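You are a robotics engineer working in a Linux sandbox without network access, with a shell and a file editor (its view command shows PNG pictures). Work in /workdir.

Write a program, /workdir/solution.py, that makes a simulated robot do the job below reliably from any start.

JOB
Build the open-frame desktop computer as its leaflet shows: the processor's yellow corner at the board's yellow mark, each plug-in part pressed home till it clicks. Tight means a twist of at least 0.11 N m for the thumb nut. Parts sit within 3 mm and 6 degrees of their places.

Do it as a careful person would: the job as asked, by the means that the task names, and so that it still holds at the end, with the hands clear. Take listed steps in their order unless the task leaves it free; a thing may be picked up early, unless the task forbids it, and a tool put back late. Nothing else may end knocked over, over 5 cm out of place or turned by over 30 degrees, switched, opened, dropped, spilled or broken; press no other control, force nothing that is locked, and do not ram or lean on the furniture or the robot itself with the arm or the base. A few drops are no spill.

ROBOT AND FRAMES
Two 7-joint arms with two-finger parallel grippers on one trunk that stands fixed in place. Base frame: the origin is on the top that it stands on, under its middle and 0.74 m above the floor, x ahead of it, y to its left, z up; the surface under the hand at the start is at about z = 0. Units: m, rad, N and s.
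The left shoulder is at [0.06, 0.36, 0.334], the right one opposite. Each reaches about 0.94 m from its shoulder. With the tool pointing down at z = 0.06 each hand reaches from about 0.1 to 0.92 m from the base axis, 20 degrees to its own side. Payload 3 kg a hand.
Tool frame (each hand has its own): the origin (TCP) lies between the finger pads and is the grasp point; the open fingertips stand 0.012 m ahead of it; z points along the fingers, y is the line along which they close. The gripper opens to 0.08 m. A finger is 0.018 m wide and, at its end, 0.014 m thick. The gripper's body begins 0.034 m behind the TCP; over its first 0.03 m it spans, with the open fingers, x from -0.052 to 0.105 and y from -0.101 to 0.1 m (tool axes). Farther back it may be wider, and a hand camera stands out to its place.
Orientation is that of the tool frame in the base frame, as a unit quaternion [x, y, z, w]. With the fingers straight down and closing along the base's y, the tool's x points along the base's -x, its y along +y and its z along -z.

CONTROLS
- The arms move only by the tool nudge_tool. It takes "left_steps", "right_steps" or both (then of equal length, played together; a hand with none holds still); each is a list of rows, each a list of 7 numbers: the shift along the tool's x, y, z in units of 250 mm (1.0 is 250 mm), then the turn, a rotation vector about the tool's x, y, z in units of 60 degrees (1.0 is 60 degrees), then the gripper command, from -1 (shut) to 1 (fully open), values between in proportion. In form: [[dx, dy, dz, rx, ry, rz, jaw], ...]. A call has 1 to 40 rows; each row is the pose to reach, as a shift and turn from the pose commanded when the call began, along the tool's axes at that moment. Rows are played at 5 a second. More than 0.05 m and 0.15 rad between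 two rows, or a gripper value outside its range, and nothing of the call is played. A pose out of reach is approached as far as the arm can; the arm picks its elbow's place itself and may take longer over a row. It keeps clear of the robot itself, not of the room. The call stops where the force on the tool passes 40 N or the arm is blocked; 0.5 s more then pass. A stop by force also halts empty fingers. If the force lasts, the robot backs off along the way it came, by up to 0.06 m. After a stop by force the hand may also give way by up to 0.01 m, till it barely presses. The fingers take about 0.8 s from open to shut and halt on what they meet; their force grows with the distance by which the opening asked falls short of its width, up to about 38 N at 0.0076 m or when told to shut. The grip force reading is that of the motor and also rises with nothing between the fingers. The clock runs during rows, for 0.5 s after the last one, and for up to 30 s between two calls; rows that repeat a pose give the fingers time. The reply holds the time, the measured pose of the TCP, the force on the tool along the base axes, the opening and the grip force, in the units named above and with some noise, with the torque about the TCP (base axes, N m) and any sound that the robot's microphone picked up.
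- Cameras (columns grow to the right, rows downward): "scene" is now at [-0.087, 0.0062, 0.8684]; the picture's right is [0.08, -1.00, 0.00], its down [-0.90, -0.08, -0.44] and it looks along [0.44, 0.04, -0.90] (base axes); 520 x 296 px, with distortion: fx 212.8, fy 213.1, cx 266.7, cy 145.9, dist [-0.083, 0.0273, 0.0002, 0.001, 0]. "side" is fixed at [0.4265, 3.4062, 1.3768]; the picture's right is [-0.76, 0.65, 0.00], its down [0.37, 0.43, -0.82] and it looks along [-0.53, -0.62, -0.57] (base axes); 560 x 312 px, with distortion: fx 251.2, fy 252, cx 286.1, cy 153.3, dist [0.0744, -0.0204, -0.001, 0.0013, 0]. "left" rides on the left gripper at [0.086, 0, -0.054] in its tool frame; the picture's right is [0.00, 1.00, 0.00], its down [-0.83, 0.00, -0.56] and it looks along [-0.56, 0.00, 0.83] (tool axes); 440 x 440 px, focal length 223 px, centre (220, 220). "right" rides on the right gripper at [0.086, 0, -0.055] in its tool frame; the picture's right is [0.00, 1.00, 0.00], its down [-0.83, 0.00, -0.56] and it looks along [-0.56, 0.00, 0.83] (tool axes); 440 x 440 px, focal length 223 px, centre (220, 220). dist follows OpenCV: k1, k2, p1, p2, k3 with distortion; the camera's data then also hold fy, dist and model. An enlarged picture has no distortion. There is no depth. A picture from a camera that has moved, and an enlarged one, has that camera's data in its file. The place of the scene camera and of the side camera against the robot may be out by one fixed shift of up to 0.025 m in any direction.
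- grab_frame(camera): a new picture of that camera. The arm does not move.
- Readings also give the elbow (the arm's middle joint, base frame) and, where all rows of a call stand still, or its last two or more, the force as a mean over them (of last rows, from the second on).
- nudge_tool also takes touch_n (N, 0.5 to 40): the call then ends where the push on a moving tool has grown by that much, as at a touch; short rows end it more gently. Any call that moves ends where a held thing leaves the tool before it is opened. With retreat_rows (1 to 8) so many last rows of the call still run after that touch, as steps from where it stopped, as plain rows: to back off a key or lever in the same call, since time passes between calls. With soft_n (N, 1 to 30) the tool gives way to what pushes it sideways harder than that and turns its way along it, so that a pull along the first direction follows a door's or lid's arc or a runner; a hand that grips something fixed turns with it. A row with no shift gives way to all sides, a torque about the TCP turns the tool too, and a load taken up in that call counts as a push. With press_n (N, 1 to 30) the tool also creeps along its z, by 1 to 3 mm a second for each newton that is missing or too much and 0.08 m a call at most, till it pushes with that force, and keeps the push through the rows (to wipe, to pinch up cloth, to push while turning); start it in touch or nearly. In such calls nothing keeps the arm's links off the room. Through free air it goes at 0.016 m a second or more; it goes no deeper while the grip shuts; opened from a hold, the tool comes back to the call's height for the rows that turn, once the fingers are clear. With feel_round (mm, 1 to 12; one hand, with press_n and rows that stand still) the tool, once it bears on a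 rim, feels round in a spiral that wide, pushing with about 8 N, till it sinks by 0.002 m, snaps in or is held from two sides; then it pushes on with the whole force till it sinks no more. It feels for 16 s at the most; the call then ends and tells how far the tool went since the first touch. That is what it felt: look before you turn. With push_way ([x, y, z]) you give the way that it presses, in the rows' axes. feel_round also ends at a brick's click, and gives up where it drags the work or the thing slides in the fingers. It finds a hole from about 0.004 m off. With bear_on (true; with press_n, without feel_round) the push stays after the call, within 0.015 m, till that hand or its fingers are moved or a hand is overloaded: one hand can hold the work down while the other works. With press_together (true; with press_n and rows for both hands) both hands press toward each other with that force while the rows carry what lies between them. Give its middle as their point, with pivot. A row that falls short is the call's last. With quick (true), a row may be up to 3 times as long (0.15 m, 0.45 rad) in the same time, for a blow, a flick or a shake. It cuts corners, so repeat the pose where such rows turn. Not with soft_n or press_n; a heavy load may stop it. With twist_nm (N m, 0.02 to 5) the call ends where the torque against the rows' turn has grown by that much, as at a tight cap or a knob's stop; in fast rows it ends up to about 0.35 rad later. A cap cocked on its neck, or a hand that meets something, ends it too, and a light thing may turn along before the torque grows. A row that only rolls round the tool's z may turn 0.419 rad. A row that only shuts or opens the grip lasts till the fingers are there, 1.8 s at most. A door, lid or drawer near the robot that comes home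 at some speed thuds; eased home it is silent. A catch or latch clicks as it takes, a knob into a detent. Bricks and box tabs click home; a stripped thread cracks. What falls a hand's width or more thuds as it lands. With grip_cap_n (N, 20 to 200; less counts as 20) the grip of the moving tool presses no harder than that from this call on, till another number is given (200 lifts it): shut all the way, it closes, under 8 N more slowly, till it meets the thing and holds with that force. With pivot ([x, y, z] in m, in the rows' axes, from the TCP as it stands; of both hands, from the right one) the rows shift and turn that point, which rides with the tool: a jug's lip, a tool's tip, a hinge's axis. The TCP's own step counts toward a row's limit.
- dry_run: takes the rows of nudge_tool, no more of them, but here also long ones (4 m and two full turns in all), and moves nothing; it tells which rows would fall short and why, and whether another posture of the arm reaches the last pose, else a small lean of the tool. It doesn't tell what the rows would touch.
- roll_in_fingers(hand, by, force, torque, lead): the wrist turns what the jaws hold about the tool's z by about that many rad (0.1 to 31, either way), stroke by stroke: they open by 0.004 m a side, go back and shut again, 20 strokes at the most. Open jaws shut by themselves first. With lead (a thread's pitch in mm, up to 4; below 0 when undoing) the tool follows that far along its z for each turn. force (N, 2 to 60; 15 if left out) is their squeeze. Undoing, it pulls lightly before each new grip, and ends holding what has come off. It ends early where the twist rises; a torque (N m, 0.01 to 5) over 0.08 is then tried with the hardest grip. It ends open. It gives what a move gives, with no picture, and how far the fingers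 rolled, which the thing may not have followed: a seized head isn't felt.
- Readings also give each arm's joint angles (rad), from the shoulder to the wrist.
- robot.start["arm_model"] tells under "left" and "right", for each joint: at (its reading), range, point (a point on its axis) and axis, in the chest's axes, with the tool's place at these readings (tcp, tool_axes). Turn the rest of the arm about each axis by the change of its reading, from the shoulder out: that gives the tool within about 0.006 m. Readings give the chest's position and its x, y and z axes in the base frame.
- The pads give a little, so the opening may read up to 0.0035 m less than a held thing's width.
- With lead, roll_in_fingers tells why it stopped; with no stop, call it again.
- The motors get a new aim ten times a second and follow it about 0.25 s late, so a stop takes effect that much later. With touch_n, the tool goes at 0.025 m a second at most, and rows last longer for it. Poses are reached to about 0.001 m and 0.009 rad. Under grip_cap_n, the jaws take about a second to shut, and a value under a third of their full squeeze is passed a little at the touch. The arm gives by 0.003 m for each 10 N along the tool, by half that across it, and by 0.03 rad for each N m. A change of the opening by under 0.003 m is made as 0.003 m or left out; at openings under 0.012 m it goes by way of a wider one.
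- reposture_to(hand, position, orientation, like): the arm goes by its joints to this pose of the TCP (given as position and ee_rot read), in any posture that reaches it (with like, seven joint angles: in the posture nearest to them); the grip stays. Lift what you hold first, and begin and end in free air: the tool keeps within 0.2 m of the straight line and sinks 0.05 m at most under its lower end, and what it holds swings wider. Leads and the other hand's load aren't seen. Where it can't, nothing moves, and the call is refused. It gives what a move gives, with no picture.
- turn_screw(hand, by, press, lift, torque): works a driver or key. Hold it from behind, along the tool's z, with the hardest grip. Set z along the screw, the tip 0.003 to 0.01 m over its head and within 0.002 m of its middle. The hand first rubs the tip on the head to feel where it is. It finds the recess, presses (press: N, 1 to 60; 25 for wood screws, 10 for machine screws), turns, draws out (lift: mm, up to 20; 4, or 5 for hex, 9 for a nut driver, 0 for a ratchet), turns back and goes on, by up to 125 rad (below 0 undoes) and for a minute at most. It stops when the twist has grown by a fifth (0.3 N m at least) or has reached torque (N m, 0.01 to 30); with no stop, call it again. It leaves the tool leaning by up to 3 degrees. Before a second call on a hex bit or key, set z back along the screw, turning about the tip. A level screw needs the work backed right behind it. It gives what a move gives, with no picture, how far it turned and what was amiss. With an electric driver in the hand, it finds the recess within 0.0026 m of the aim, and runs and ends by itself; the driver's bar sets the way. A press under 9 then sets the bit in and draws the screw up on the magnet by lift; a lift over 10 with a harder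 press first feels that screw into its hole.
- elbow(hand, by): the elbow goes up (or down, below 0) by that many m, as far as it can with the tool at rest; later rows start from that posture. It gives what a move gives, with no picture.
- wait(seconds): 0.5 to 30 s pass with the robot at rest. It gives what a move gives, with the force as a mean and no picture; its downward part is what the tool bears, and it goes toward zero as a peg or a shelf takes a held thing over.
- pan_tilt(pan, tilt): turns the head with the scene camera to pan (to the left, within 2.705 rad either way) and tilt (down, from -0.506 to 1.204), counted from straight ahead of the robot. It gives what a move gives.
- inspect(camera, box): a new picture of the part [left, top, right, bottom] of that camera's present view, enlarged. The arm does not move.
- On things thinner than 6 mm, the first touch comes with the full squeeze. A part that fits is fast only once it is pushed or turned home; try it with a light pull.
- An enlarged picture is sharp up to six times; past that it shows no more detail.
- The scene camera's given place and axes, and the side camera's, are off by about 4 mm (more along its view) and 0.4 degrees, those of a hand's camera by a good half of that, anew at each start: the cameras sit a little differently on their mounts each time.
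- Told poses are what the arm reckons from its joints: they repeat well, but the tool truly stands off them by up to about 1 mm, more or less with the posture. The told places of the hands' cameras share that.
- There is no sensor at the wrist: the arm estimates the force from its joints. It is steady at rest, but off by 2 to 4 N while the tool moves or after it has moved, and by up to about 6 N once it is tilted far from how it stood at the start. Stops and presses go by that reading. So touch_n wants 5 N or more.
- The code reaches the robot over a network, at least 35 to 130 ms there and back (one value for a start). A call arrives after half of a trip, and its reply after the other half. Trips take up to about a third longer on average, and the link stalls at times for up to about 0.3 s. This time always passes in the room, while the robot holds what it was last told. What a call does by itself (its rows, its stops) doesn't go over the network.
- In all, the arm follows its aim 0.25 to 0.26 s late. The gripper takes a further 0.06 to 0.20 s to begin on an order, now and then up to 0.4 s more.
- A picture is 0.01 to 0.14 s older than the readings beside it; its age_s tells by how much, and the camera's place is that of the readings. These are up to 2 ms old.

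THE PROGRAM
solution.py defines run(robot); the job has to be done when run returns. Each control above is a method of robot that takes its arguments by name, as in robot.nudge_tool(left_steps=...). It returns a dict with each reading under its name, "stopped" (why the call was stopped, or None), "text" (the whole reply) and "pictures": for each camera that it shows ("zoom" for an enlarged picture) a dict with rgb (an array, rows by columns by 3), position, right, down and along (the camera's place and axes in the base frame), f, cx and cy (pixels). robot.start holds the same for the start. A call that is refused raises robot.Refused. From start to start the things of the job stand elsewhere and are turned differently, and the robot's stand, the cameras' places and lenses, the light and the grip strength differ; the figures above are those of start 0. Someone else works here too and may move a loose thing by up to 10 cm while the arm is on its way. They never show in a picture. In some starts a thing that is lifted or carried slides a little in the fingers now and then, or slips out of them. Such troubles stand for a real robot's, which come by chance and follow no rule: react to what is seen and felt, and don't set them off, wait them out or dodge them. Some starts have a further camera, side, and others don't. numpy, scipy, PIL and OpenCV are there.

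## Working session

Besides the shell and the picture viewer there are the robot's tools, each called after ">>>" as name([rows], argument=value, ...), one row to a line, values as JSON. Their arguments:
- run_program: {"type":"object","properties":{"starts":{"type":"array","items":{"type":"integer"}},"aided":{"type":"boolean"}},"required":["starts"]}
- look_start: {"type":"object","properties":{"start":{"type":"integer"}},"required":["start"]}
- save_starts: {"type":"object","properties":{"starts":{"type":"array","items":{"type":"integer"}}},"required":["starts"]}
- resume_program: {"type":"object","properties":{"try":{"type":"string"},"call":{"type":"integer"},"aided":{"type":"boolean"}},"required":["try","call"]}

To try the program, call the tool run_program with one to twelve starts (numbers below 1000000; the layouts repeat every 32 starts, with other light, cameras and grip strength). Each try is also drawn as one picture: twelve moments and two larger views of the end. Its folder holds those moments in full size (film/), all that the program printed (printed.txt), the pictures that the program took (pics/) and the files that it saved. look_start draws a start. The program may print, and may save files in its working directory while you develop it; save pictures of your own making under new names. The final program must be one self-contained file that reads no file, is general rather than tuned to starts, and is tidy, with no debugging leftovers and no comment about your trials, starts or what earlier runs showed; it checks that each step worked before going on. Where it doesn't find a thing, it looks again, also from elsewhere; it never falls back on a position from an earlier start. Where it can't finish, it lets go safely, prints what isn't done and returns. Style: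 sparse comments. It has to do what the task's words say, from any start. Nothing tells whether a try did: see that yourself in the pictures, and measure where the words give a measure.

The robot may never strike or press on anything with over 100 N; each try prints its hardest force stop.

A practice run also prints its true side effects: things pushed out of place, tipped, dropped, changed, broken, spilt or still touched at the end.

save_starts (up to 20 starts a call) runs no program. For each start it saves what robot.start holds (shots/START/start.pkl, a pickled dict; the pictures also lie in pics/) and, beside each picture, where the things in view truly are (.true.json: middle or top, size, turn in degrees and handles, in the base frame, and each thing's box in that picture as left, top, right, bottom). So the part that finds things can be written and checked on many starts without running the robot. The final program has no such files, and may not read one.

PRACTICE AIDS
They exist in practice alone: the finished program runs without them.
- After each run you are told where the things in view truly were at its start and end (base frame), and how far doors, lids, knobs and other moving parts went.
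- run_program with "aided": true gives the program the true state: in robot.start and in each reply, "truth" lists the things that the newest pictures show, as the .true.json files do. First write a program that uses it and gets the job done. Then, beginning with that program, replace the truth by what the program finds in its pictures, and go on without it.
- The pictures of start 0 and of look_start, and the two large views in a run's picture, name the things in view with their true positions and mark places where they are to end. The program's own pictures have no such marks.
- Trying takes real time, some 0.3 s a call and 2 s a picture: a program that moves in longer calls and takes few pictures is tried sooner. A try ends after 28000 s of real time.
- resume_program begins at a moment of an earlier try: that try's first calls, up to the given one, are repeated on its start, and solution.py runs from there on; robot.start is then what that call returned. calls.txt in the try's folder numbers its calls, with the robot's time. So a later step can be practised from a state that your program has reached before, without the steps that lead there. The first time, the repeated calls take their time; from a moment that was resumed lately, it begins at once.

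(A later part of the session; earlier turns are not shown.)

```bash
cd /workdir && cat dev/p7_job.py
```

```text
# ---------------------------------------------------------------- the job

# Where else to try, along and across the hand, when a part rests on the rim of its seat.
ASIDE = [(0, 0), (1.3, 0), (-1.3, 0), (0, 1.2), (0, -1.2), (2.6, 0), (-2.6, 0)]


def leaning(thing, angle, heading):
    """The thing's pose tipped by that angle, its lowest point staying level."""
    axis = pose(rz=heading)[:3, 1]
    T = pose(*thing.middle) @ twist(np.r_[0, 0, 0, angle * axis]) @ pose(*-thing.middle) @ thing.T
    return shifted(T, z=thing.points[:, 2].min() - apply(T, thing.part.shape.points)[:, 2].min())


class Job:
    def __init__(self, robot):
        self.robot, self.bench, self.seats = robot, Bench(robot), []

    def list_seats(self):
        frame, board = self.bench.frame, self.bench.board
        self.seats = [
            *(Seat(SPACER, frame, (x, y, 12), 26) for x, y in STUDS), Seat(BOARD, frame, (0, 0, 29), 12.2),
            *(Seat(NUT, board, (x, y, 0), 9.2) for x, y in STUDS),
            Seat(DRIVE, board, (-14, -47, 3), 4.3, 2.8), Seat(PROCESSOR, board, (-10, 12, 3), 2.9, 3.2),
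            Seat(STICK, board, (4, 73, 2.5), 9.5), Seat(WIRELESS, board, (-36, 73, 1.5), 5.5),
            Seat(SINK, board, (-10, 12, 7.3), 7), Seat(FAN, board, (-10, 12, 41.8), 5.6),
            Seat(MEMORY, board, (35, 4, 2), 5.4, 3.8), Seat(MEMORY, board, (56, 4, 2), 5.4, 3.8),
            Seat(BUTTON, board, (76, -46, 1.5), 7.5), Seat(POWER, board, (77, 4, 2), 10), Seat(CARD, board, (-11, -71, 2.5), 9)]

    def build(self):
        while self.seats:
            self.fill(self.seats[0])
            checkpoint(self, len(self.seats) - 1, self.seats.pop(0))  #dbg
            continue  #dbg
            del self.seats[0]

    def fill(self, seat):
        bench = self.bench
        for _ in range(8):
            loose = [thing for thing in bench.things if thing.part is seat.part and not thing.fitted]
            thing = min(loose, key=lambda t: gap(t.T, seat.T)[0]) if loose else bench.seek(seat.part)
            origin = thing.T
            try:
                if self.fell_in(thing, seat) or self.set_in(self.take(thing, seat), seat):
                    thing.put(seat.T, seat.base)
                    thing.fitted = True
                    if seat.part is BOARD:
                        thing.put(thing.T, None)
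                        bench.board = thing
                        bench.frame.put(bench.frame.T, thing)
                        for other in self.seats[1:]:
                            other.base = thing
                    return
            except Lost:
                log('LOST', thing.part.name, show(thing.T))  #dbg
                bench.things.remove(thing)
                place = thing.middle
                hints = [T for T in (origin, seat.T) if thing.on and norm((thing.T - T)[:2, 3]) < 12 and T[2, 3] > 6]
                for arm in bench.arms:
                    arm.rise()
                bench.seek(thing.part, place, hints)
        raise Trouble(f'the {seat.part.name} would not go in')

    def fell_in(self, thing, seat):
        """A part that has dropped into its seat needs no more than a press."""
        clicks = self.bench.clicks
        for T in equals(seat.part, seat.T):
            off = untwist(inv(T) @ thing.T)
            if thing.part is SPACER and norm(thing.middle - apply(T, SPACER.shape.middle)) < 4 and abs(thing.T[2, 2]) > 0.98:
                return True
            if thing.part is not NUT and np.abs(off[:2]).max() < 1.6 and off[2] < seat.mouth - 0.8 and norm(off[3:]) < 4:
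                seat.local = inv(seat.base.T) @ T
                thing.put(T, None)
                if seat.clicks:
                    self.press(thing)
                return self.bench.clicks > clicks or not seat.clicks
        return False

    # ---- looking closely

    def viewpoint(self, arm, tool, height):
        """Goes to a place above and beside the pose that is `height` short of the tool's."""
        self.bench.use(arm)
        q = arm.posture(tool, arm.space(hands=False), False)[1]
        if q is None:
            return False
        space, options = arm.space(), []
        for k, (x, y) in enumerate([(-60, 0), (-35, 40), (-35, -40), (0, 50), (0, -50), (45, 0), (0, 0)]):
            free, above, angles = arm.lifted(tool @ pose(x, y, -height), q, space, 20, -tool[:3, 2])
            options.append((min(free, 15) - k / 2, above, angles))
            if free > 14:
                break
        free, above, q = max(options, key=lambda option: option[0])
        return np.isfinite(free) and arm.go(above, q)

    def come_near(self, arm, goal):
        return arm.glide(goal @ pose(z=min(0.0, (inv(goal) @ arm.aim)[2, 3])), goal)

    def locate(self, thing, views, reach, leans=()):
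        """Corrects the pose of a part from pictures; it may have tipped by any of `leans`."""
        part, shape, middle = thing.part, thing.part.shape, thing.middle
        self.bench.dress(views, thing)
        spin = 0 if part.turns == 0 and abs(thing.T[2, 2]) > 0.9 else min(4.0, 150 / part.radius)
        axes, shifts = pose(*middle), grid((reach, reach, 1.5), 1.5)

        def best(poses, loose):
            guesses = [turned(T, middle, rz=k * spin) for T in poses for k in ((0, -1, 1) if spin else (0,))]
            free = (3, 3, 3, 4, 4, spin) if loose else (3, 3, 1, 0.3, 0.3, spin)
            return search(shape, guesses, views, shifts, free, 'table', 1.5, axes, 3 + 3 * loose)

        askew = np.abs(thing.T[2, :3]).max() < 0.999 and (part.turns or abs(thing.T[2, 2]) > 0.04)
        fit = best([thing.T], askew)
        if leans and fit.score < 0.75:
            tipped = best([leaning(thing, angle, heading) for angle in leans for heading in range(0, 360, 45)], True)
            log('  tipped', tipped.score, show(tipped.T), 'plain', fit.score)  #dbg
            fit = tipped if tipped.score > fit.score + 0.1 else fit
        if part in (PROCESSOR, BUTTON) and thing.on is None:
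            fits = [fit] + [search(shape, [fit.T @ turn], views, grid((3, 3, 0), 1.5), (3, 3, 1, 0.3, 0.3, 2), 'table', 1.5, axes)
                            for turn in part.rivals]
            log('  rivals', [(round(f.score, 2), round(off_colour(shape, f.T, views), 2)) for f in fits])  #dbg
            fit = max(fits, key=lambda option: option.score - off_colour(shape, option.T, views) + 0.02 * (option is fit))
        log('locate', part.name, fit.score, round(off_colour(shape, fit.T, views), 2), show(fit.T), 'moved', untwist(inv(axes) @ fit.T @ inv(thing.T) @ axes))  #dbg
        dump('loc', self.robot, views, shape, thing.T, fit.T)  #dbg
        if fit.score > 0.35:
            thing.put(fit.T, thing.on)
        return fit.score > 0.35

    def regard(self, arm):
        """Corrects the pose of the held part, which may have slid down or swung in the fingers."""
        thing = arm.held
        views = self.bench.dress([arm.frame_on(np.vstack([thing.points, thing.points + 6 * DOWN]), 5)], thing)
        shape, T, long = thing.part.shape, thing.T, thing.part.radius > 35
        tilt = min(0.5, (thing.part.radius / 60) ** 2)
        fit = refine(shape, T, views, (0.6, 0.4, 0.3, tilt, tilt, tilt), 'any', arm.T)
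        down = unit(DOWN - DOWN @ arm.T[:3, 1] * arm.T[:3, 1])
        slides = np.outer(np.arange(-1, max(1.0, self.depth(arm)), 0.5), down)
        for swings, shifts, free in [(range(-8, 9, 2) if long else [0], slides, (0.4, 0.4, 2, tilt, 2 if long else tilt, tilt)),
                                     (range(-42, 43, 3), grid((12, 0, 12), 1) @ arm.T[:3, :3].T, (2, 0.4, 2, tilt, 3, tilt))]:
            slid = search(shape, [arm.T @ pose(ry=angle) @ thing.local for angle in swings], views, shifts, free, 'any', 1, arm.T, 6)
            log('regard', thing.part.name, fit.score, untwist(inv(arm.T) @ fit.T @ inv(thing.local))[[0, 1, 2, 4]], slid.score, untwist(inv(arm.T) @ slid.T @ inv(thing.local))[[0, 1, 2, 4]], 'SLID' * int(slid.score > fit.score + 0.1))  #dbg
            fit = slid if slid.score > fit.score + 0.1 else fit
            if fit.score > 0.35:
                break
        dump('held', self.robot, views, shape, T, fit.T)  #dbg
        if fit.score < 0.28:
            self.put_down(arm)
        thing.put(fit.T, arm)

    def depth(self, arm):
        """How far the fingertips reach past the held part's near face."""
        part, local = arm.held.part, arm.held.local
        line = apply(inv(local), [(x, 0, z) for z in np.arange(-22, 12, 0.5) for x in (-7, 0, 7)])
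        within = ((line > part.body[:, 0]) & (line < part.body[:, 1])).all(1)
        return 34 - within.argmax() // 3 * 0.5 if within.any() else 0.0

    # ---- taking

    def take(self, thing, seat):
        for attempt in range(9):
            planner = Planner(self.bench, thing)
            plan = planner.direct(seat)
            if plan.cost > 16:
                plan = min(plan, planner.relayed(seat), key=lambda option: option.cost)
            if plan.cost > 22 or attempt > 3:
                rough = planner.rough()
                plan = rough if rough.cost < plan.cost + 4 * attempt - 10 else plan
            if plan.arm is None:
                break
            arm, grip = plan.arm, plan.grip
            log('plan', thing.part.name, plan.cost, arm.side, 'grip', show(grip.T), 'depth', grip.depth, 'open', plan.opening, show(plan.tool), plan.second and show(plan.second.T))  #dbg
            thing.put(plan.tool @ inv(grip.T), thing.on)
            if self.grasp(arm, thing, grip, plan.opening):
                arm.move(shifted(arm.aim, z=30), touch_n=25)
                arm.rise()
                if grip.rough:
                    self.put_down(arm, plan.tool)
                self.regard(arm)
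                return arm if plan.second is None else self.hand_over(arm, plan.second)
        raise Trouble(f'no grip on the {thing.part.name}')

    def examine(self, arm, thing, grip, opening):
        """Looks at the thing and its neighbours from two places; tells whether the grip still suits."""
        planned, back = thing.T @ grip.T, grip.depth + 18
        leans = (7, 14, 21) if thing.part in (PROCESSOR, CARD) and thing.on is None else ()
        views = [arm.frame_on(thing.points, 14)]
        if not self.locate(thing, views, 9, leans):
            raise Lost
        for other in self.bench.things:
            if (other is not thing and other.on is None and other.part is not FOOTING and other.part is not REST
                    and clearance(hand_shape(round(opening)), planned, [(other.part.shape, other.T)]) < 5 and other.part.radius < 100):
                self.locate(other, [arm.frame_on(other.points, 10)], 4.5)
        tool = thing.T @ grip.T
        if not near(tool, planned, 20, 14):
            return False
        if not self.come_near(arm, tool @ pose(z=-back)):
            thing.refused.append((arm.side, tool))
            return False
        if not self.locate(thing, views + [arm.frame_on(thing.points, 8)], 3):
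            raise Lost
        tool = thing.T @ grip.T
        log('room', room_for(tool, opening, self.bench.standing(thing)))  #dbg
        return near(tool, planned, 20, 14) and room_for(tool, opening, self.bench.standing(thing)) > -0.3

    def grasp(self, arm, thing, grip, opening):
        arm.open_to(max(opening, 50))
        if self.viewpoint(arm, thing.T @ grip.T, grip.depth + 18):
            if not self.examine(arm, thing, grip, opening):
                return False
            tool = thing.T @ grip.T
            arm.open_to(opening)
            arm.move(tool @ pose(z=-grip.depth - 6), tool, step=4, touch_n=7)
            if near(arm.T, tool, np.clip(0.3 * grip.depth, 1.5, 3.5), 2):
                self.ease(arm)
                arm.open_to(0)
                log('width', arm.width, 'for', grip.width, 'N', arm.squeeze, untwist(inv(tool) @ arm.T)[:3])  #dbg
                if (-0.6 * grip.width if grip.rough else -3.5) < arm.width - grip.width < 1.5:
                    self.attach(arm, thing, grip)
                    return True
                if arm.width < 0.7:
                    arm.open_to(opening)
                    arm.move(arm.aim @ pose(z=-grip.depth - 18), step=8)
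                    raise Lost
                arm.open_to(opening)
            log('MISSED', untwist(inv(tool) @ arm.T))  #dbg
            arm.move(arm.aim @ pose(z=-grip.depth - 18), step=8)
        thing.refused.append((arm.side, thing.T @ grip.T))
        return False

    def attach(self, arm, thing, grip):
        """The pads centre the part and square it."""
        off = untwist(inv(arm.T) @ thing.T @ grip.T) * (1, 0, 1, 0, thing.part.radius > 15, 0)
        thing.local, thing.on = twist(off) @ inv(grip.T), arm
        if grip.rough:
            thing.local = shifted(thing.local, y=-apply(thing.local, thing.part.body.mean(1))[1])

    def hand_over(self, giver, grip):
        thing, taker = giver.held, giver.other
        for T, q in self.meetings(giver, grip):
            taker.park()
            if not giver.go(T @ inv(thing.local), q):
                continue
            self.regard(giver)
            if self.grasp(taker, thing, grip, grip.width + 10):
                giver.open_to(loosened(giver.width + 2))
                giver.move(giver.aim @ pose(z=-40), step=8)
                giver.glide(giver.aim @ pose(z=-70))
                giver.park()
                self.regard(taker)
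                return taker
        taker.park()
        self.put_down(giver)

    def meetings(self, giver, grip):
        """Poses of the held part at which the other hand can take it, with the giver's joint angles."""
        thing, taker = giver.held, giver.other
        turns = Rotation.random(4000, random_state=0).as_matrix()
        liking = sum(turns @ G[:3, 2] @ unit(np.array([0.3, -np.sign(arm.home[1, 3]), -1]))
                     for arm, G in ((giver, inv(thing.local)), (taker, grip.T)))
        options = []
        for k, i in enumerate(np.argsort(-liking)[:240:8]):
            T = pose(380 + 60 * (k % 2), 0, 220 + 60 * (k % 3))
            T[:3, :3] = turns[i]
            T = T @ pose(*-thing.part.shape.middle)
            cost, q = giver.posture(T @ inv(thing.local), giver.space(taker.q), True, False)
            if q is not None:
                options.append((cost + taker.posture(T @ grip.T, taker.space(q, False), False, False)[0], T, q))
        options.sort(key=lambda option: option[0])
        log('meetings', np.array([o[0] for o in options]))  #dbg
        return [(T, q) for cost, T, q in options[:3] if np.isfinite(cost)]

    def put_down(self, arm, attitude=None):
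        """Lays the held part on a free patch of the bench, to be found anew; the hand leans as in `attitude`."""
        thing, bench = arm.held, self.bench
        log('PUT DOWN', thing.part.name)  #dbg
        if attitude is None:
            attitude = arm.aim if arm.aim[2, 2] < -0.95 else hand_down(0, 0, 0)
        bench.use(arm)
        spots = np.r_[300.0, 0, 10] + grid((260, 500, 0), 20)
        free = np.min([box_distance(spots, *b) for b in bench.boxes() + bench.room] + [ball_distance(spots, STAND) - 100], 0)
        liking = np.minimum(free - thing.part.radius, 70) - norm(spots[:, :2] - arm.T[:2, 3], axis=1) / 15
        planner = Planner(bench, thing)
        for spot in spots[np.argsort(-liking)[:90:3]]:
            tools = [pose(rz=turn) @ attitude for turn in range(0, 360, 30)]
            for tool in tools:
                tool[:3, 3] = spot - (0, 0, 10) - tool[:3, :3] @ apply(thing.local, thing.part.shape.middle)
                tool[2, 3] -= apply(tool @ thing.local, thing.part.shape.points)[:, 2].min()
            options = [(tightness(room_for(shifted(tool, z=8), 80, planner.things) - 5), None, tool) for tool in tools]
            tool = planner.easiest(arm, options)[2]
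            if tool is not None and arm.go(shifted(tool, z=70)):
                arm.move(shifted(tool, z=20), step=8, touch_n=10)
                arm.move(shifted(tool, z=-12), step=3, touch_n=6)
                arm.open_to(80)
                thing.put(thing.T, None)
                arm.move(shifted(arm.aim, z=50), step=10)
                raise Lost
        raise Trouble(f'no place to lay the {thing.part.name} down')

    # ---- setting

    def align(self, arm, seat, doubtful):
        """Brings the held part over its seat; gives the height at which the hand has to let go."""
        thing, base = arm.held, seat.base
        for _ in range(3):
            planner = Planner(self.bench, thing, 2.0)
            _, rise, tool = planner.easiest(arm, planner.endings(Grip(inv(thing.local), arm.width + 1), seat))
            if tool is None:
                break
            seat.local = inv(base.T) @ tool @ thing.local
            points, before = apply(seat.T, thing.part.shape.points), thing.local
            if not self.viewpoint(arm, tool, seat.mouth + 24):
                thing.refused.append((arm.side, tool))
                continue
            views = [arm.frame_on(points, 45)]
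            if not self.find_seat(seat, views):
                self.bench.find_base(base)
                continue
            self.regard(arm)
            self.come_near(arm, self.tool_at(arm, seat, seat.mouth + 16))
            self.find_seat(seat, views + [arm.frame_on(points, 45)])
            if thing.part in (SPACER, NUT):
                self.find_stud(arm, seat)
            self.regard(arm)
            if doubtful or thing.part in (MEMORY, CARD):
                self.side_look(arm, seat)
            if near(before, thing.local, 5, 3):
                log('rise', rise, 'depth', self.depth(arm))  #dbg
                return rise
        self.put_down(arm)

    def find_seat(self, seat, views):
        base = seat.base
        self.bench.dress(views, base)
        fit = search(base.part.shape, [base.T], views, grid((6, 6, 0), 1.5), (3, 3, 1, 0, 0, 1), 'table', 1.5, pose(*seat.T[:3, 3]))
        log('base', fit.score, (fit.T @ seat.local - seat.T)[:3, 3], show(fit.T)[[0, 1, 2, 5]])  #dbg
        dump('base', self.robot, views, base.part.shape, base.T, fit.T)  #dbg
        if fit.score > 0.25:
            base.put(fit.T, base.on)
        return fit.score > 0.25

    def side_look(self, arm, seat):
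        """The other hand looks from the side how the held part stands over its seat."""
        other, thing, base, space, options = arm.other, arm.held, seat.base, arm.other.space(), []
        target = apply(seat.T, (0, 0, seat.mouth + 15))
        for side, aside, (far, high) in itertools.product((90, -90), (0, -25, 25), ((290, 170), (250, 130), (360, 220))):
            heading = yaw_of(arm.T) + side + aside
            tool = hand_down(*apply(pose(*target, rz=heading), (far - 86, 0, high - 54)), heading + 180, -8)
            cost, q = other.posture(tool, space, True, False)
            options.append((cost + abs(aside) / 25, tool, q))
        cost, tool, q = min(options, key=lambda option: option[0])
        log('side look', cost, show(tool))  #dbg
        if q is None or not other.go(tool, q):
            return
        other.open_to(80)
        views = self.bench.dress([other.frame_on(np.vstack([thing.points, target - (0, 0, 30)]), 30)], base)
        fit = search(base.part.shape, [base.T], views, grid((4, 4, 0), 1), (2, 2, 1, 0, 0, 0.5), 'table', 1, pose(*target))
        dump('sideb', self.robot, views, base.part.shape, base.T, fit.T)  #dbg
        log('  base', fit.score, (fit.T @ seat.local - seat.T)[:3, 3])  #dbg
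        if fit.score > 0.25:
            views[0].T = base.T @ inv(fit.T) @ views[0].T
            guesses = [arm.T @ pose(ry=angle) @ thing.local for angle in range(-6, 7, 2)]
            fit = search(thing.part.shape, guesses, self.bench.dress(views, thing), grid((5, 0, 5), 1) @ arm.T[:3, :3].T,
                         (2, 0.05, 2, 0.05, 2, 0.05), 'any', 1, arm.T)
            dump('side', self.robot, views, thing.part.shape, thing.T, fit.T)  #dbg
            log('  part', fit.score, untwist(inv(arm.T) @ fit.T @ inv(thing.local))[[0, 1, 2, 4]])  #dbg
            if fit.score > 0.4:
                thing.put(fit.T, arm)

    def find_stud(self, arm, seat):
        tip = shifted(seat.T, z=seat.mouth - 9.2)
        views = self.bench.dress([arm.frame_on(apply(tip, STUD.shape.points), 8)], self.bench.frame)
        fit = search(STUD.shape, [tip], views, grid((2, 2, 0), 0.25), (1, 1, 0, 0, 0, 0), 'any', 0.25)
        log('stud', fit.score, (fit.T - tip)[:2, 3])  #dbg
        dump('stud', self.robot, views, STUD.shape, tip, fit.T)  #dbg
        if fit.score > 0.45:
            seat.local = seat.local @ inv(tip) @ fit.T

    def tool_at(self, arm, seat, rise):
        return shifted(seat.T, z=rise) @ inv(arm.held.local)

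    def height(self, arm, seat):
        return arm.held.T[2, 3] - seat.T[2, 3]

    def set_in(self, arm, seat):
        """Sets the held part in and lets it go; tells whether it is home."""
        thing, clicks = arm.held, self.bench.clicks
        for attempt in range(4):
            rise = self.align(arm, seat, attempt > 0)
            if self.lower(arm, seat, rise, attempt > 1):
                break
        else:
            self.put_down(arm)
        if seat.part is NUT:
            return self.screw_down(arm, seat)
        self.ease(arm)
        arm.open_to(loosened(arm.width + 1))
        thing.put(seat.T, seat.base)
        arm.move(shifted(arm.aim, z=30), step=8)
        arm.rise()
        if self.bench.clicks > clicks:
            return True
        if rise and not self.sits(arm, thing, seat):
            return False
        if seat.clicks:
            self.press(thing)
        return self.bench.clicks > clicks or not seat.clicks

    def lower(self, arm, seat, rise, firm):
        """Lowers the held part to `rise` above its seat, or into it; feels about if it rests on the rim."""
        clicks = self.bench.clicks
        arm.move(self.tool_at(arm, seat, seat.mouth + 8), step=8)
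        for x, y in ASIDE:
            def at(height):
                return self.tool_at(arm, seat, height) @ pose(x, y)
            arm.move(at(seat.mouth + 3), step=4, touch_n=10)
            rest, level, hard = arm.force[2], arm.moment, False
            arm.move(at(rise or -3.5), step=2, touch_n=7)
            log('lowered', x, y, untwist(inv(seat.T) @ arm.held.T)[:3], arm.force[2] - rest)  #dbg
            if rise:
                if self.height(arm, seat) < rise + 1.2:
                    return True
            elif not seat.clicks:
                if self.height(arm, seat) < (6.8 if seat.part is NUT else 3.5):
                    return True
            else:
                inside = self.height(arm, seat) < seat.mouth - 2.5
                self.push(arm, rest, 12, clicks, level)
                hard = firm or self.height(arm, seat) < seat.mouth - 2
                if hard:
                    self.push(arm, rest, 24 if inside else 32, clicks)
                log('pushed', untwist(inv(seat.T) @ arm.held.T)[:3])  #dbg
                if self.bench.clicks > clicks or inside:
                    return True
            arm.move(at(seat.mouth + 4), step=4)
            if hard:
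                break
        arm.move(self.tool_at(arm, seat, seat.mouth + 20), step=8)
        return False

    def push(self, arm, rest, most, clicks, level=None):
        """Pushes down by steps until it clicks, the force has grown from `rest` by `most` or the moment has left `level`."""
        for _ in range(20):
            log('push', arm.T[2, 3], arm.force[2] - rest, 0 if level is None else (arm.moment - level) @ arm.T[:3, 1])  #dbg
            lopsided = level is not None and abs((arm.moment - level) @ arm.T[:3, 1]) > 0.42
            if self.bench.clicks > clicks or arm.force[2] - rest > most or lopsided or not arm.move(shifted(arm.aim, z=-1.5), step=1):
                break

    def ease(self, arm):
        arm.move(shifted(arm.aim, z=max(0.0, arm.T[2, 3] - arm.aim[2, 3])))

    def sits(self, arm, thing, seat):
        """Looks from above whether a part that was let go lies within its seat."""
        arm.open_to(max(arm.jaw, 50))
        if not self.viewpoint(arm, arm.aim @ pose(z=(inv(arm.aim) @ thing.T)[2, 3] - thing.part.body[2, 1]), 30):
            return True
        views = [arm.frame_on(thing.points, 20)]
        self.find_seat(seat, views)
        if not self.locate(thing, views, 4.5):
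            raise Lost
        off = untwist(inv(seat.T) @ thing.T)
        log('sits', off)  #dbg
        return np.abs(off[:2]).max() < 1.3 and abs(off[5]) < 3

    def press(self, thing):
        """Presses on the part's top with shut fingers."""
        planner = Planner(self.bench, thing)
        top = apply(thing.T, (0, 0, thing.part.body[2, 1] + 12))
        tools = [hand_down(*top, yaw_of(thing.T) + yaw) for yaw in range(0, 360, 90)]
        options = [(tightness(room_for(tool, 0, planner.things)), None, tool) for tool in tools]
        (_, _, tool), arm = min(((planner.easiest(arm, options), arm) for arm in self.bench.arms),
                                key=lambda pair: pair[0][0] + 0.002 * gap(pair[1].T, thing.T)[0])
        if tool is not None and self.viewpoint(arm, tool, 25):
            arm.open_to(0)
            self.come_near(arm, shifted(tool, z=25))
            arm.move(shifted(tool, z=10), step=8)
            rest, clicks = arm.force[2], self.bench.clicks
            arm.move(shifted(tool, z=-3), step=2, touch_n=6)
            self.push(arm, rest, 33, clicks)
            log('pressed', arm.T[2, 3] - tool[2, 3], self.bench.clicks - clicks)  #dbg
            arm.move(shifted(tool, z=25), step=8)
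            arm.rise()

    # ---- the thumb nuts

    def rolls(self, arm, tool, nut):
        """The hand's poses along one stroke."""
        ends = []
        for end in Planner(self.bench, nut).arc(tool):
            reached, q = 0, arm.q
            for angle in np.linspace(0, end, 13):
                (q,), (solved,) = arm.chain.solve(tool @ pose(rz=angle), [q], rounds=6)
                if not solved or arm.space().clearance(q, False)[0] < 0:
                    break
                reached = angle
            ends.append(reached)
        span = max(ends[1] - ends[0], 10)
        log('arc', ends, show(tool))  #dbg
        return [tool @ pose(rz=angle) for angle in np.linspace(ends[0], ends[0] + span, int(span / 23.5) + 2)], span

    def screw_down(self, arm, seat):
        """Turns the nut by strokes until it has come down and resists; tells whether its thread took."""
        nut, squeeze = arm.held, arm.squeeze
        rolls, span = self.rolls(arm, screwing(arm.aim, seat), nut)
        self.ease(arm)
        arm.open_to(NUT_OPENING)
        nut.put(shifted(seat.T, z=4.3), seat.base)
        arm.move(rolls[0])
        first, down, turned_by = self.nut_height(arm, nut), 0.0, 0.0
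        stroke = [(T, 0) for T in rolls + rolls[-1:]] + [(T, NUT_OPENING) for T in rolls[::-1] + rolls[:1]]
        count = 40 // len(stroke)
        while down < 3.2 and turned_by < (3600 if down > 0.7 else 1200):
            if turned_by == 0 or down < 0.3 and turned_by > 400:
                for _ in range(int(200 / span) + 1):
                    arm.move(rolls[0] @ pose(z=-0.5))
                    arm.open_to(0)
                    arm.move(rolls[-1] @ pose(z=0.7))
                    arm.open_to(NUT_OPENING)
                arm.move(rolls[0])
            arm.play(stroke * count)
            turned_by += count * span
            down = first - self.nut_height(arm, nut)
            log('strokes', turned_by, down)  #dbg
        stops = []
        while down > 0.7 and len(stops) * span < 1200 and sum(stops[-5:]) < 3:
            arm.move(rolls[0])
            arm.open_to(0)
            stops.append(not arm.move(rolls[-1], twist_nm=0.007 * squeeze))
            arm.open_to(NUT_OPENING)
        arm.move(rolls[0])
        if stops:
            for _ in range(int(300 / (count * span)) + 1):
                arm.play(stroke * count)
            down = first - self.nut_height(arm, nut)
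        log('nut end', ''.join('.X'[s] for s in stops), down, first - seat.T[2, 3], 'N', squeeze, 't', self.robot.t)  #dbg
        arm.move(shifted(arm.aim, z=35), step=8)
        arm.rise()
        if stops and sum(stops[-5:]) < 3 and down < 3.2:
            raise Trouble('a thumb nut does not come tight')
        return bool(stops)

    def nut_height(self, arm, nut):
        views = self.bench.dress([arm.frame_on(nut.points, 10)], nut)
        fit = search(NUT.shape, [nut.T], views, grid((0, 1, 5), 0.5) @ arm.T[:3, :3].T, (0.1, 1, 2, 0, 0, 0), 'any', 0.5, arm.T)
        log('  nut seen', fit.score, (fit.T - nut.T)[:3, 3])  #dbg
        return fit.T[2, 3]

    def withdraw(self):
        for arm in self.bench.arms:
            if arm.held:
                with contextlib.suppress(Lost, Trouble):
                    self.put_down(arm)
                if arm.held and arm.width < 0.7:
                    self.bench.things.remove(arm.held)
        for arm in self.bench.arms:
            with contextlib.suppress(Lost, Trouble):
                arm.park()


def run(robot):
    job = Job(robot)
    try:
        job.bench.overview()
        job.bench.survey()
        job.list_seats()
        job.build()
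    except (Trouble, robot.Refused) as trouble:
        undone = ', '.join(seat.part.name for seat in job.seats) or 'every step'
        print(f'Stopped: {trouble}. Not done: {undone}.')
    job.withdraw()
```

```bash
cd /workdir && cat dev/p0_base.py dev/p1_fit.py
```

```text
"""Builds the open-frame desktop computer. Lengths are in mm, angles in degrees unless named otherwise."""
import contextlib
import functools
import itertools

import cv2
import numpy as np
from scipy.ndimage import median_filter, percentile_filter
from scipy.optimize import least_squares
from scipy.spatial import ConvexHull
from scipy.spatial.transform import Rotation

norm = np.linalg.norm


class Trouble(Exception):
    pass


class Lost(Exception):
    """The part at hand is not where it was thought to be."""


# ---------------------------------------------------------------- poses

def pose(x=0.0, y=0.0, z=0.0, rx=0.0, ry=0.0, rz=0.0):
    T = np.eye(4)
    T[:3, :3] = Rotation.from_euler('xyz', [rx, ry, rz], degrees=True).as_matrix()
    T[:3, 3] = x, y, z
    return T


def twist(v):
    T = np.eye(4)
    T[:3, :3] = Rotation.from_rotvec(v[3:], degrees=True).as_matrix()
    T[:3, 3] = v[:3]
    return T


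def untwist(T):
    return np.r_[T[:3, 3], Rotation.from_matrix(T[:3, :3]).as_rotvec(degrees=True)]


def inv(T):
    S = np.eye(4)
    S[:3, :3] = T[:3, :3].T
    S[:3, 3] = -T[:3, :3].T @ T[:3, 3]
    return S


def rigid(T):
    return twist(untwist(T))


def apply(T, P):
    return np.asarray(P, float) @ T[:3, :3].T + T[:3, 3]


def shifted(T, x=0.0, y=0.0, z=0.0):
    return pose(x, y, z) @ T


def turned(T, about, **angles):
    return pose(*about, **angles) @ pose(*-np.asarray(about)) @ T


def yaw_of(T):
    return np.degrees(np.arctan2(T[1, 0], T[0, 0]))


def tilt_of(T):
    return np.degrees(np.arccos(np.clip(T[2, 2], -1, 1)))


def wrap(angle, period=360.0):
    return (angle + period / 2) % period - period / 2


def unit(v):
    return v / np.maximum(norm(v, axis=-1, keepdims=True), 1e-9)


def gap(A, B):
    d = untwist(inv(A) @ B)
    return norm(d[:3]), norm(d[3:])


def near(A, B, shift, turn):
    return bool((np.array(gap(A, B)) < (shift, turn)).all())


# ---------------------------------------------------------------- shapes and their fit to pictures

def features(rgb):
    c = np.log(np.asarray(rgb, np.float32) + 12)
    r, g, b = c[..., 0], c[..., 1], c[..., 2]
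    return np.stack([0.3 * r + 0.5 * g + 0.2 * b, r - g, 0.5 * (r + g) - b], -1)


# Tones as `features` gives them: brightness, red against green, yellow against blue.
PAINT = dict(
    any=None, table=(4.78, 0.02, 0.06), frame=(3.97, 0, -0.05), stripe=(4.75, 0.58, 0.68), pcb=(4.25, -0.38, 0.08),
    gold=(4.7, 0.22, 0.7), cream=(5.15, 0.03, 0.13), black=(4.0, 0, 0.02), steel=(5.0, 0.03, 0.08),
    red=(4.15, 1.3, 0.8), teal=(4.2, -1.15, -0.48), orange=(4.9, 0.62, 0.87), purple=(4.4, 0.7, -0.5),
    yellow=(5.1, 0.25, 1.15), rack=(4.75, 0.32, 0.61), white=(5.38, 0.03, 0.09), blue=(4.1, -0.35, -0.6),
    green=(4.6, -0.8, 0.25), fins=(4.8, 0.03, 0.08), mouth=None, finger=None)
PAINTS = list(PAINT)
TONES = np.array([c or (0, 0, 0) for c in PAINT.values()])
KNOWN = np.array([c is not None for c in PAINT.values()])
TELLING = KNOWN & np.array([p != 'steel' for p in PAINTS])
PALE = np.array([p in ('cream', 'white') for p in PAINTS])
HALO = 1.0  # pixels by which blur may swell or shrink an outline


class Solid:
    """A convex body. Edges blunter than `crease` degrees count only where they are its outline."""

    def __init__(self, points, paint, crease=40.0, weight=1.0):
        self.points = np.asarray(points, float)
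        self.paint, self.crease, self.weight = paint, crease, weight
        hull = ConvexHull(self.points)
        planes = hull.equations
        self.planes = planes[np.unique(planes.round(5), axis=0, return_index=True)[1]]
        self.edges = []
        for i, (corners, others) in enumerate(zip(hull.simplices, hull.neighbors)):
            for k, j in enumerate(others):
                if j > i and planes[i, :3] @ planes[j, :3] < 0.99999:
                    self.edges.append((*self.points[np.delete(corners, k)], planes[i, :3], planes[j, :3]))

    def moved(self, T):
        return Solid(apply(T, self.points), self.paint, self.crease, self.weight)


def box(x0, x1, y0, y1, z0, z1, paint, bevel=0.0, **more):
    corners = np.array(list(itertools.product((x0, x1), (y0, y1), (z0, z1))), float)
    if not bevel:
        return Solid(corners, paint, **more)
    inward = np.sign(corners.mean(0) - corners) * bevel
    return Solid(np.vstack([corners + inward * m for m in 1 - np.eye(3)]), paint, crease=80.0, **more)


def prism(outline, z0, z1, paint, **more):
    return Solid([(x, y, z) for x, y in outline for z in (z0, z1)], paint, **more)


def circle(x, y, r, n=24):
    a = np.arange(n) * 2 * np.pi / n
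    return np.c_[x + r * np.cos(a), y + r * np.sin(a)]


def lathe(x, y, profile, paint, n=24, **more):
    return Solid([(*p, z) for r, z in profile for p in circle(x, y, r, n)], paint, **more)


def disc(x, y, r, z, paint, n=24, **more):
    return prism(circle(x, y, r, n), z - 0.02, z, paint, **more)


def rounded(x0, x1, y0, y1, r):
    return np.vstack([circle(x, y, r, 16) for x in (x0 + r, x1 - r) for y in (y0 + r, y1 - r)])


class Shape:
    def __init__(self, solids, step=2.0):
        self.solids = list(solids)
        self.planes = np.vstack([s.planes for s in self.solids])
        self.first = np.cumsum([0] + [len(s.planes) for s in self.solids])
        self.paint = np.array([PAINTS.index(s.paint) for s in self.solids])
        self.middles = np.array([s.points.mean(0) for s in self.solids])
        self.radii = np.array([norm(s.points - m, axis=1).max() for s, m in zip(self.solids, self.middles)])
        self.points = np.vstack([s.points for s in self.solids])
        self.middle, self.half = (self.points.min(0) + self.points.max(0)) / 2, np.ptp(self.points, axis=0) / 2
        self.radius = norm(self.points - self.middle, axis=1).max()
        rows = []
        for i, s in enumerate(self.solids):
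            for a, b, n1, n2 in s.edges:
                length = norm(b - a)
                if length > 0.25 and s.weight:
                    n = max(1, round(length / step))
                    sharp = n1 @ n2 < np.cos(np.radians(s.crease))
                    share = s.weight * min(1.0, 1.5 * length / n / step)
                    rows += [np.r_[a + (b - a) * (k + 0.5) / n, (b - a) / length, n1, n2, sharp, share, i]
                             for k in range(n)]
        self.samples = np.array(rows).reshape(-1, 15)
        self.edges = self.samples[:, :3].T.copy()

    def distance(self, P):
        """A lower bound on each point's distance; below zero inside."""
        heights = self.planes[:, :3] @ P.T + self.planes[:, 3:]
        if len(P) < 60:
            return np.maximum.reduceat(heights, self.first[:-1]).min(0)
        return np.min([heights[a:b].max(0) for a, b in zip(self.first, self.first[1:])], 0)

    def cast(self, eye, rays):
        """Distance, paint and face normal of the first hit of each unit ray."""
        far = np.full(len(rays), np.inf)
        paint, normal = np.zeros(len(rays), int), np.zeros((len(rays), 3))
        to = self.middles - eye
        near = (to * to).sum(1) - (rays @ to.T) ** 2 < self.radii ** 2
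        for i in np.flatnonzero(near.any(0)):
            ids = np.flatnonzero(near[:, i])
            planes = self.planes[self.first[i]:self.first[i + 1]]
            slope = rays[ids] @ planes[:, :3].T
            t = -(planes[:, :3] @ eye + planes[:, 3]) / np.where(np.abs(slope) < 1e-9, 1e-9, slope)
            entry = np.where(slope < -1e-9, t, -np.inf)
            face, enter = entry.argmax(1), entry.max(1)
            hit = (enter < np.where(slope >= -1e-9, t, np.inf).min(1)) & (enter > 0) & (enter < far[ids])
            far[ids[hit]], paint[ids[hit]], normal[ids[hit]] = enter[hit], self.paint[i], planes[face[hit], :3]
        return far, paint, normal


class View:
    """A picture with its camera's pose T, and the (shape, pose) pairs known to stand in it."""

    def __init__(self, picture, T, others=()):
        self.rgb = np.ascontiguousarray(picture['rgb'], np.uint8)
        self.f, self.c = picture['f'], np.array([picture['cx'], picture['cy']]) - 0.5
        self.T, self.others, self.moving, self.close = T, list(others), {}, False
        self.size = np.array(self.rgb.shape[1::-1])
        self.blurred = {}

    def tones(self, blur):
        if blur not in self.blurred:
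            self.blurred[blur] = features(cv2.GaussianBlur(self.rgb.astype(np.float32), (0, 0), blur))
        return self.blurred[blur]

    def project(self, P):
        Q = apply(inv(self.T), P)
        return Q[..., :2] / np.maximum(Q[..., 2:], 1.0) * self.f + self.c

    def rays(self, uv):
        xy = (np.asarray(uv, float) - self.c) / self.f
        return unit(np.concatenate([xy, np.ones_like(xy[..., :1])], -1) @ self.T[:3, :3].T)

    def on_level(self, uv, z):
        rays = self.rays(uv)
        return self.T[:3, 3] + rays * ((z - self.T[2, 3]) / np.minimum(rays[..., 2:], -1e-3))

    def inside(self, uv, margin=2.0):
        return ((uv >= margin) & (uv <= self.size - 1 - margin)).all(-1)

    def sample(self, uv, blur=0.8):
        flat = uv.reshape(-1, 2).astype(np.float32)
        grid = np.vstack([flat, np.zeros((256 - len(flat) % 256, 2), np.float32)]).reshape(-1, 256, 2)
        out = cv2.remap(self.tones(blur), grid, None, cv2.INTER_LINEAR, borderMode=cv2.BORDER_REPLICATE)
        return out.reshape(-1, 3)[:len(flat)].reshape(*uv.shape[:-1], 3)

    def cast(self, uv, things):
        rays = self.rays(uv)
        far, paint = np.full(len(rays), np.inf), np.zeros(len(rays), int)
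        normal, which = np.zeros((len(rays), 3)), np.full(len(rays), -1)
        for i, (shape, T) in enumerate(things):
            d, p, n = shape.cast(apply(inv(T), self.T[:3, 3]), rays @ T[:3, :3])
            hit = d < far
            far[hit], paint[hit], normal[hit], which[hit] = d[hit], p[hit], n[hit] @ T[:3, :3].T, i
        return far, paint, normal, which


class Outline:
    """The edges that a shape at pose T shows in a view, with the change of tone expected across each."""

    def __init__(self, shape, T, view, ground='any', most=900):
        s = shape.samples
        sight = apply(inv(T), view.T[:3, 3]) - s[:, :3]
        a, b = (s[:, 6:9] * sight).sum(1) > 0, (s[:, 9:12] * sight).sum(1) > 0
        keep = ((a != b) | (a & b & (s[:, 12] > 0))) & view.inside(view.project(apply(T, s[:, :3])), 4)
        s = s[keep]
        if len(s) > most:
            s = s[np.random.default_rng(0).choice(len(s), most, replace=False)]
        P = apply(T, s[:, :3])
        uv = view.project(P)
        along = view.project(apply(T, s[:, :3] + s[:, 3:6])) - uv
        across = unit(along) @ np.array([[0.0, 1.0], [-1.0, 0.0]])
        far = norm(P - view.T[:3, 3], axis=1)
        aside = np.maximum(0.8, 0.15 * view.f / far)[:, None] * across
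        things = [(shape, T)] + view.others
        (d1, p1, n1, w1), (d2, p2, n2, w2) = (view.cast(uv + k * aside, things) for k in (-1, 1))
        slack = 1.0 + 4 * far / view.f
        own = ((w1 == 0) & (d1 < far + 3 * slack)) | ((w2 == 0) & (d2 < far + 3 * slack))
        seen = own & (view.cast(uv, things)[0] > far - 0.6) & (np.minimum(d1, d2) > far - 3 * slack)
        p1, p2 = (np.where(w < 0, PAINTS.index(ground), p) for p, w in ((p1, w1), (p2, w2)))
        flush = (p1 == p2) & ((n1 * n2).sum(1) > 0.9)
        keep = seen & ~flush & (norm(along, axis=1) > 0.3 * view.f / far)
        change = (TONES[p2] - TONES[p1]) * (KNOWN[p1] & KNOWN[p2])[:, None]
        change[:, 0] *= (PALE[p1] | PALE[p2]) & (np.abs(change[:, 0]) > 0.7)
        self.view, self.points, self.uv, self.across = view, s[keep, :3], uv[keep], across[keep]
        self.change = (unit(change) * (norm(change, axis=1) > 0.3)[:, None])[keep]
        self.weight = (s[:, 13] * np.where(p1 == p2, 0.35, 1.0))[keep]
        if view.close and keep.any():
            evened = self.weight / ((self.across @ self.across.T) ** 8 @ self.weight + 6) ** 0.7
            self.weight = evened * self.weight.sum() / evened.sum()
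        self.scale = (view.f / far)[keep]
        self.outward = ((w1 == 0) * 1.0 - (w2 == 0))[keep]
        self.samples = s[keep]  #dbg

    def strength(self, step):
        """How well changes of tone `step` (samples, places, 3) pass for these edges."""
        size = norm(step, axis=-1)
        agree = (step * self.change[:, None]).sum(-1) / (size + 1e-6)
        signed = self.change.any(1)[:, None]
        return size * np.where(signed, np.clip(0.45 + agree, 0, 1), 1.0)

    def profile(self, reach, stride):
        k = np.arange(-reach - 1, reach + 2) * stride
        tones = self.view.sample(self.uv[:, None] + k[:, None] * self.across[:, None], round(0.7 * stride, 1))
        return self.strength(tones[:, 2:] - tones[:, :-2])

    def slopes(self, T, axes):
        """Pixels that each edge moves across itself per mm or degree of a twist in the frame `axes`."""
        P = apply(inv(axes) @ T, self.points)
        return np.stack([((self.view.project(apply(axes @ twist(0.05 * e), P)) - self.uv) * self.across).sum(1)
                         for e in np.eye(6)], 1) / 0.05


def soft(strength):
    return strength ** 2 / (strength ** 2 + 0.12 ** 2)


def peaks(outline, reach, stride):
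    r = outline.profile(reach + 1, stride)
    left, mid, right = r[:, :-2], r[:, 1:-1], r[:, 2:]
    k = np.arange(-reach, reach + 1)
    value = np.where((mid >= left) & (mid > right), mid / (mid + 0.25) * np.exp(-(k / reach) ** 2), 0)
    i, j = np.arange(len(r)), value.argmax(1)
    a, b, c = left[i, j], mid[i, j], right[i, j]
    return (k[j] + 0.5 * (c - a) / np.maximum(2 * b - a - c, 1e-6)) * stride, soft(b) * (value[i, j] > 0)


class Fit:
    def __init__(self, T, score, count):
        self.T, self.score = T, score * count / (count + 4)


def refine(shape, T, views, free, ground='any', frame=None, reach=(1.5, 0.8, 0.5, 0.4)):
    """Least-squares fit of the edges. `free`: how far the pose may be off along the six axes of `frame`."""
    free = np.maximum(np.r_[free, HALO], 1e-4)
    local = pose(*shape.middle) if frame is None else inv(T) @ frame
    total, score, count = np.zeros(7), 0.0, 0.0
    for span in reach:
        outlines = [o for o in (Outline(shape, T, v, ground) for v in views) if len(o.uv) > 3]
        if not outlines:
            return Fit(T, 0.0, 0.0)
        axes, rows = T @ local, []
        for o in outlines:
            pixels = max(2.0, span * np.median(o.scale))
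            stride = max(1.0, round(pixels / 6))
            offset, found = peaks(o, int(np.ceil(pixels / stride)), stride)
            trust = np.full(len(o.uv), min(1.0, 100 / o.weight.sum()) / (0.4 * max(1.0, span * np.median(o.scale))) ** 2)
            rows.append(np.c_[o.slopes(T, axes), o.outward, offset, found, o.weight, trust, np.full(len(o.uv), pixels)])
        rows = np.vstack(rows)
        J, (offset, found, weight, trust, pixels) = rows[:, :7], rows[:, 7:].T
        step = np.zeros(7)
        for width in (1.0, 0.6, 0.4, 0.3, 0.3):
            w = trust * weight * found / (1 + ((offset - J @ step) / (width * pixels)) ** 2) ** 2
            step = np.linalg.solve(J.T * w @ J + np.diag(free ** -2.0), J.T * w @ offset - total / free ** 2)
        T, total[:6] = rigid(axes @ twist(step[:6]) @ inv(local)), total[:6] + step[:6]
        good = found * np.exp(-((offset - J @ step) / (0.6 * pixels)) ** 2)
        score, count = (weight * good).sum() / weight.sum(), weight.sum()
    return Fit(T, score, count)


def scan(shape, T, views, shifts, ground='any', grain=1.0, most=300):
    """Scores the shape at pose T moved by each of `shifts`; `grain` is their spacing."""
    total, count = np.zeros(len(shifts)), 8.0
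    for view in views:
        o = Outline(shape, T, view, ground, most)
        if len(o.uv) < 4:
            continue
        stride = max(1.0, round(0.6 * grain * np.median(o.scale)))
        uv = view.project(apply(T, o.points)[:, None] + shifts)
        a, b = (view.sample(uv + k * stride * o.across[:, None], round(0.7 * stride, 1)) for k in (-1, 1))
        total += o.weight @ (soft(0.6 * o.strength(b - a)) * view.inside(uv))
        count += o.weight.sum()
    return total / count


def off_colour(shape, T, views):
    """How far the hues on the shape's faces are from their paints."""
    errors = []
    for view in views:
        corners = view.project(apply(T, shape.points))
        uv = np.random.default_rng(0).uniform(corners.min(0), corners.max(0), (2500, 2))
        uv = uv[view.inside(uv)]
        _, paint, _, which = view.cast(uv, [(shape, T)] + view.others)
        for p in np.unique(paint[(which == 0) & KNOWN[paint]]):
            seen = uv[(which == 0) & (paint == p)]
            if len(seen) > 10:
                errors.append(norm(np.median(view.sample(seen), 0)[1:] - TONES[p, 1:]))
    return np.mean(errors or [1.0])


def grid(spans, grain):
    return np.array(list(itertools.product(*(np.arange(-round(s / grain), round(s / grain) + 1) * grain
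                                             for s in spans))))


def search(shape, guesses, views, shifts, free, ground='any', grain=1.0, frame=None, tries=3):
    """Tries each guess at each shift and refines the best few."""
    ranked = []
    for T in guesses:
        scores = scan(shape, T, views, shifts, ground, grain)
        ranked.append((scores.max(), shifted(T, *shifts[scores.argmax()])))
    ranked.sort(key=lambda pair: -pair[0])
    reach = tuple(r for r in (4.0, 2.5) if r < 1.6 * grain) + (1.5, 0.8, 0.5, 0.4)
    fits = [refine(shape, T, views, free, ground, frame, reach) for _, T in ranked[:tries]]
    return max(fits, key=lambda fit: fit.score)
```

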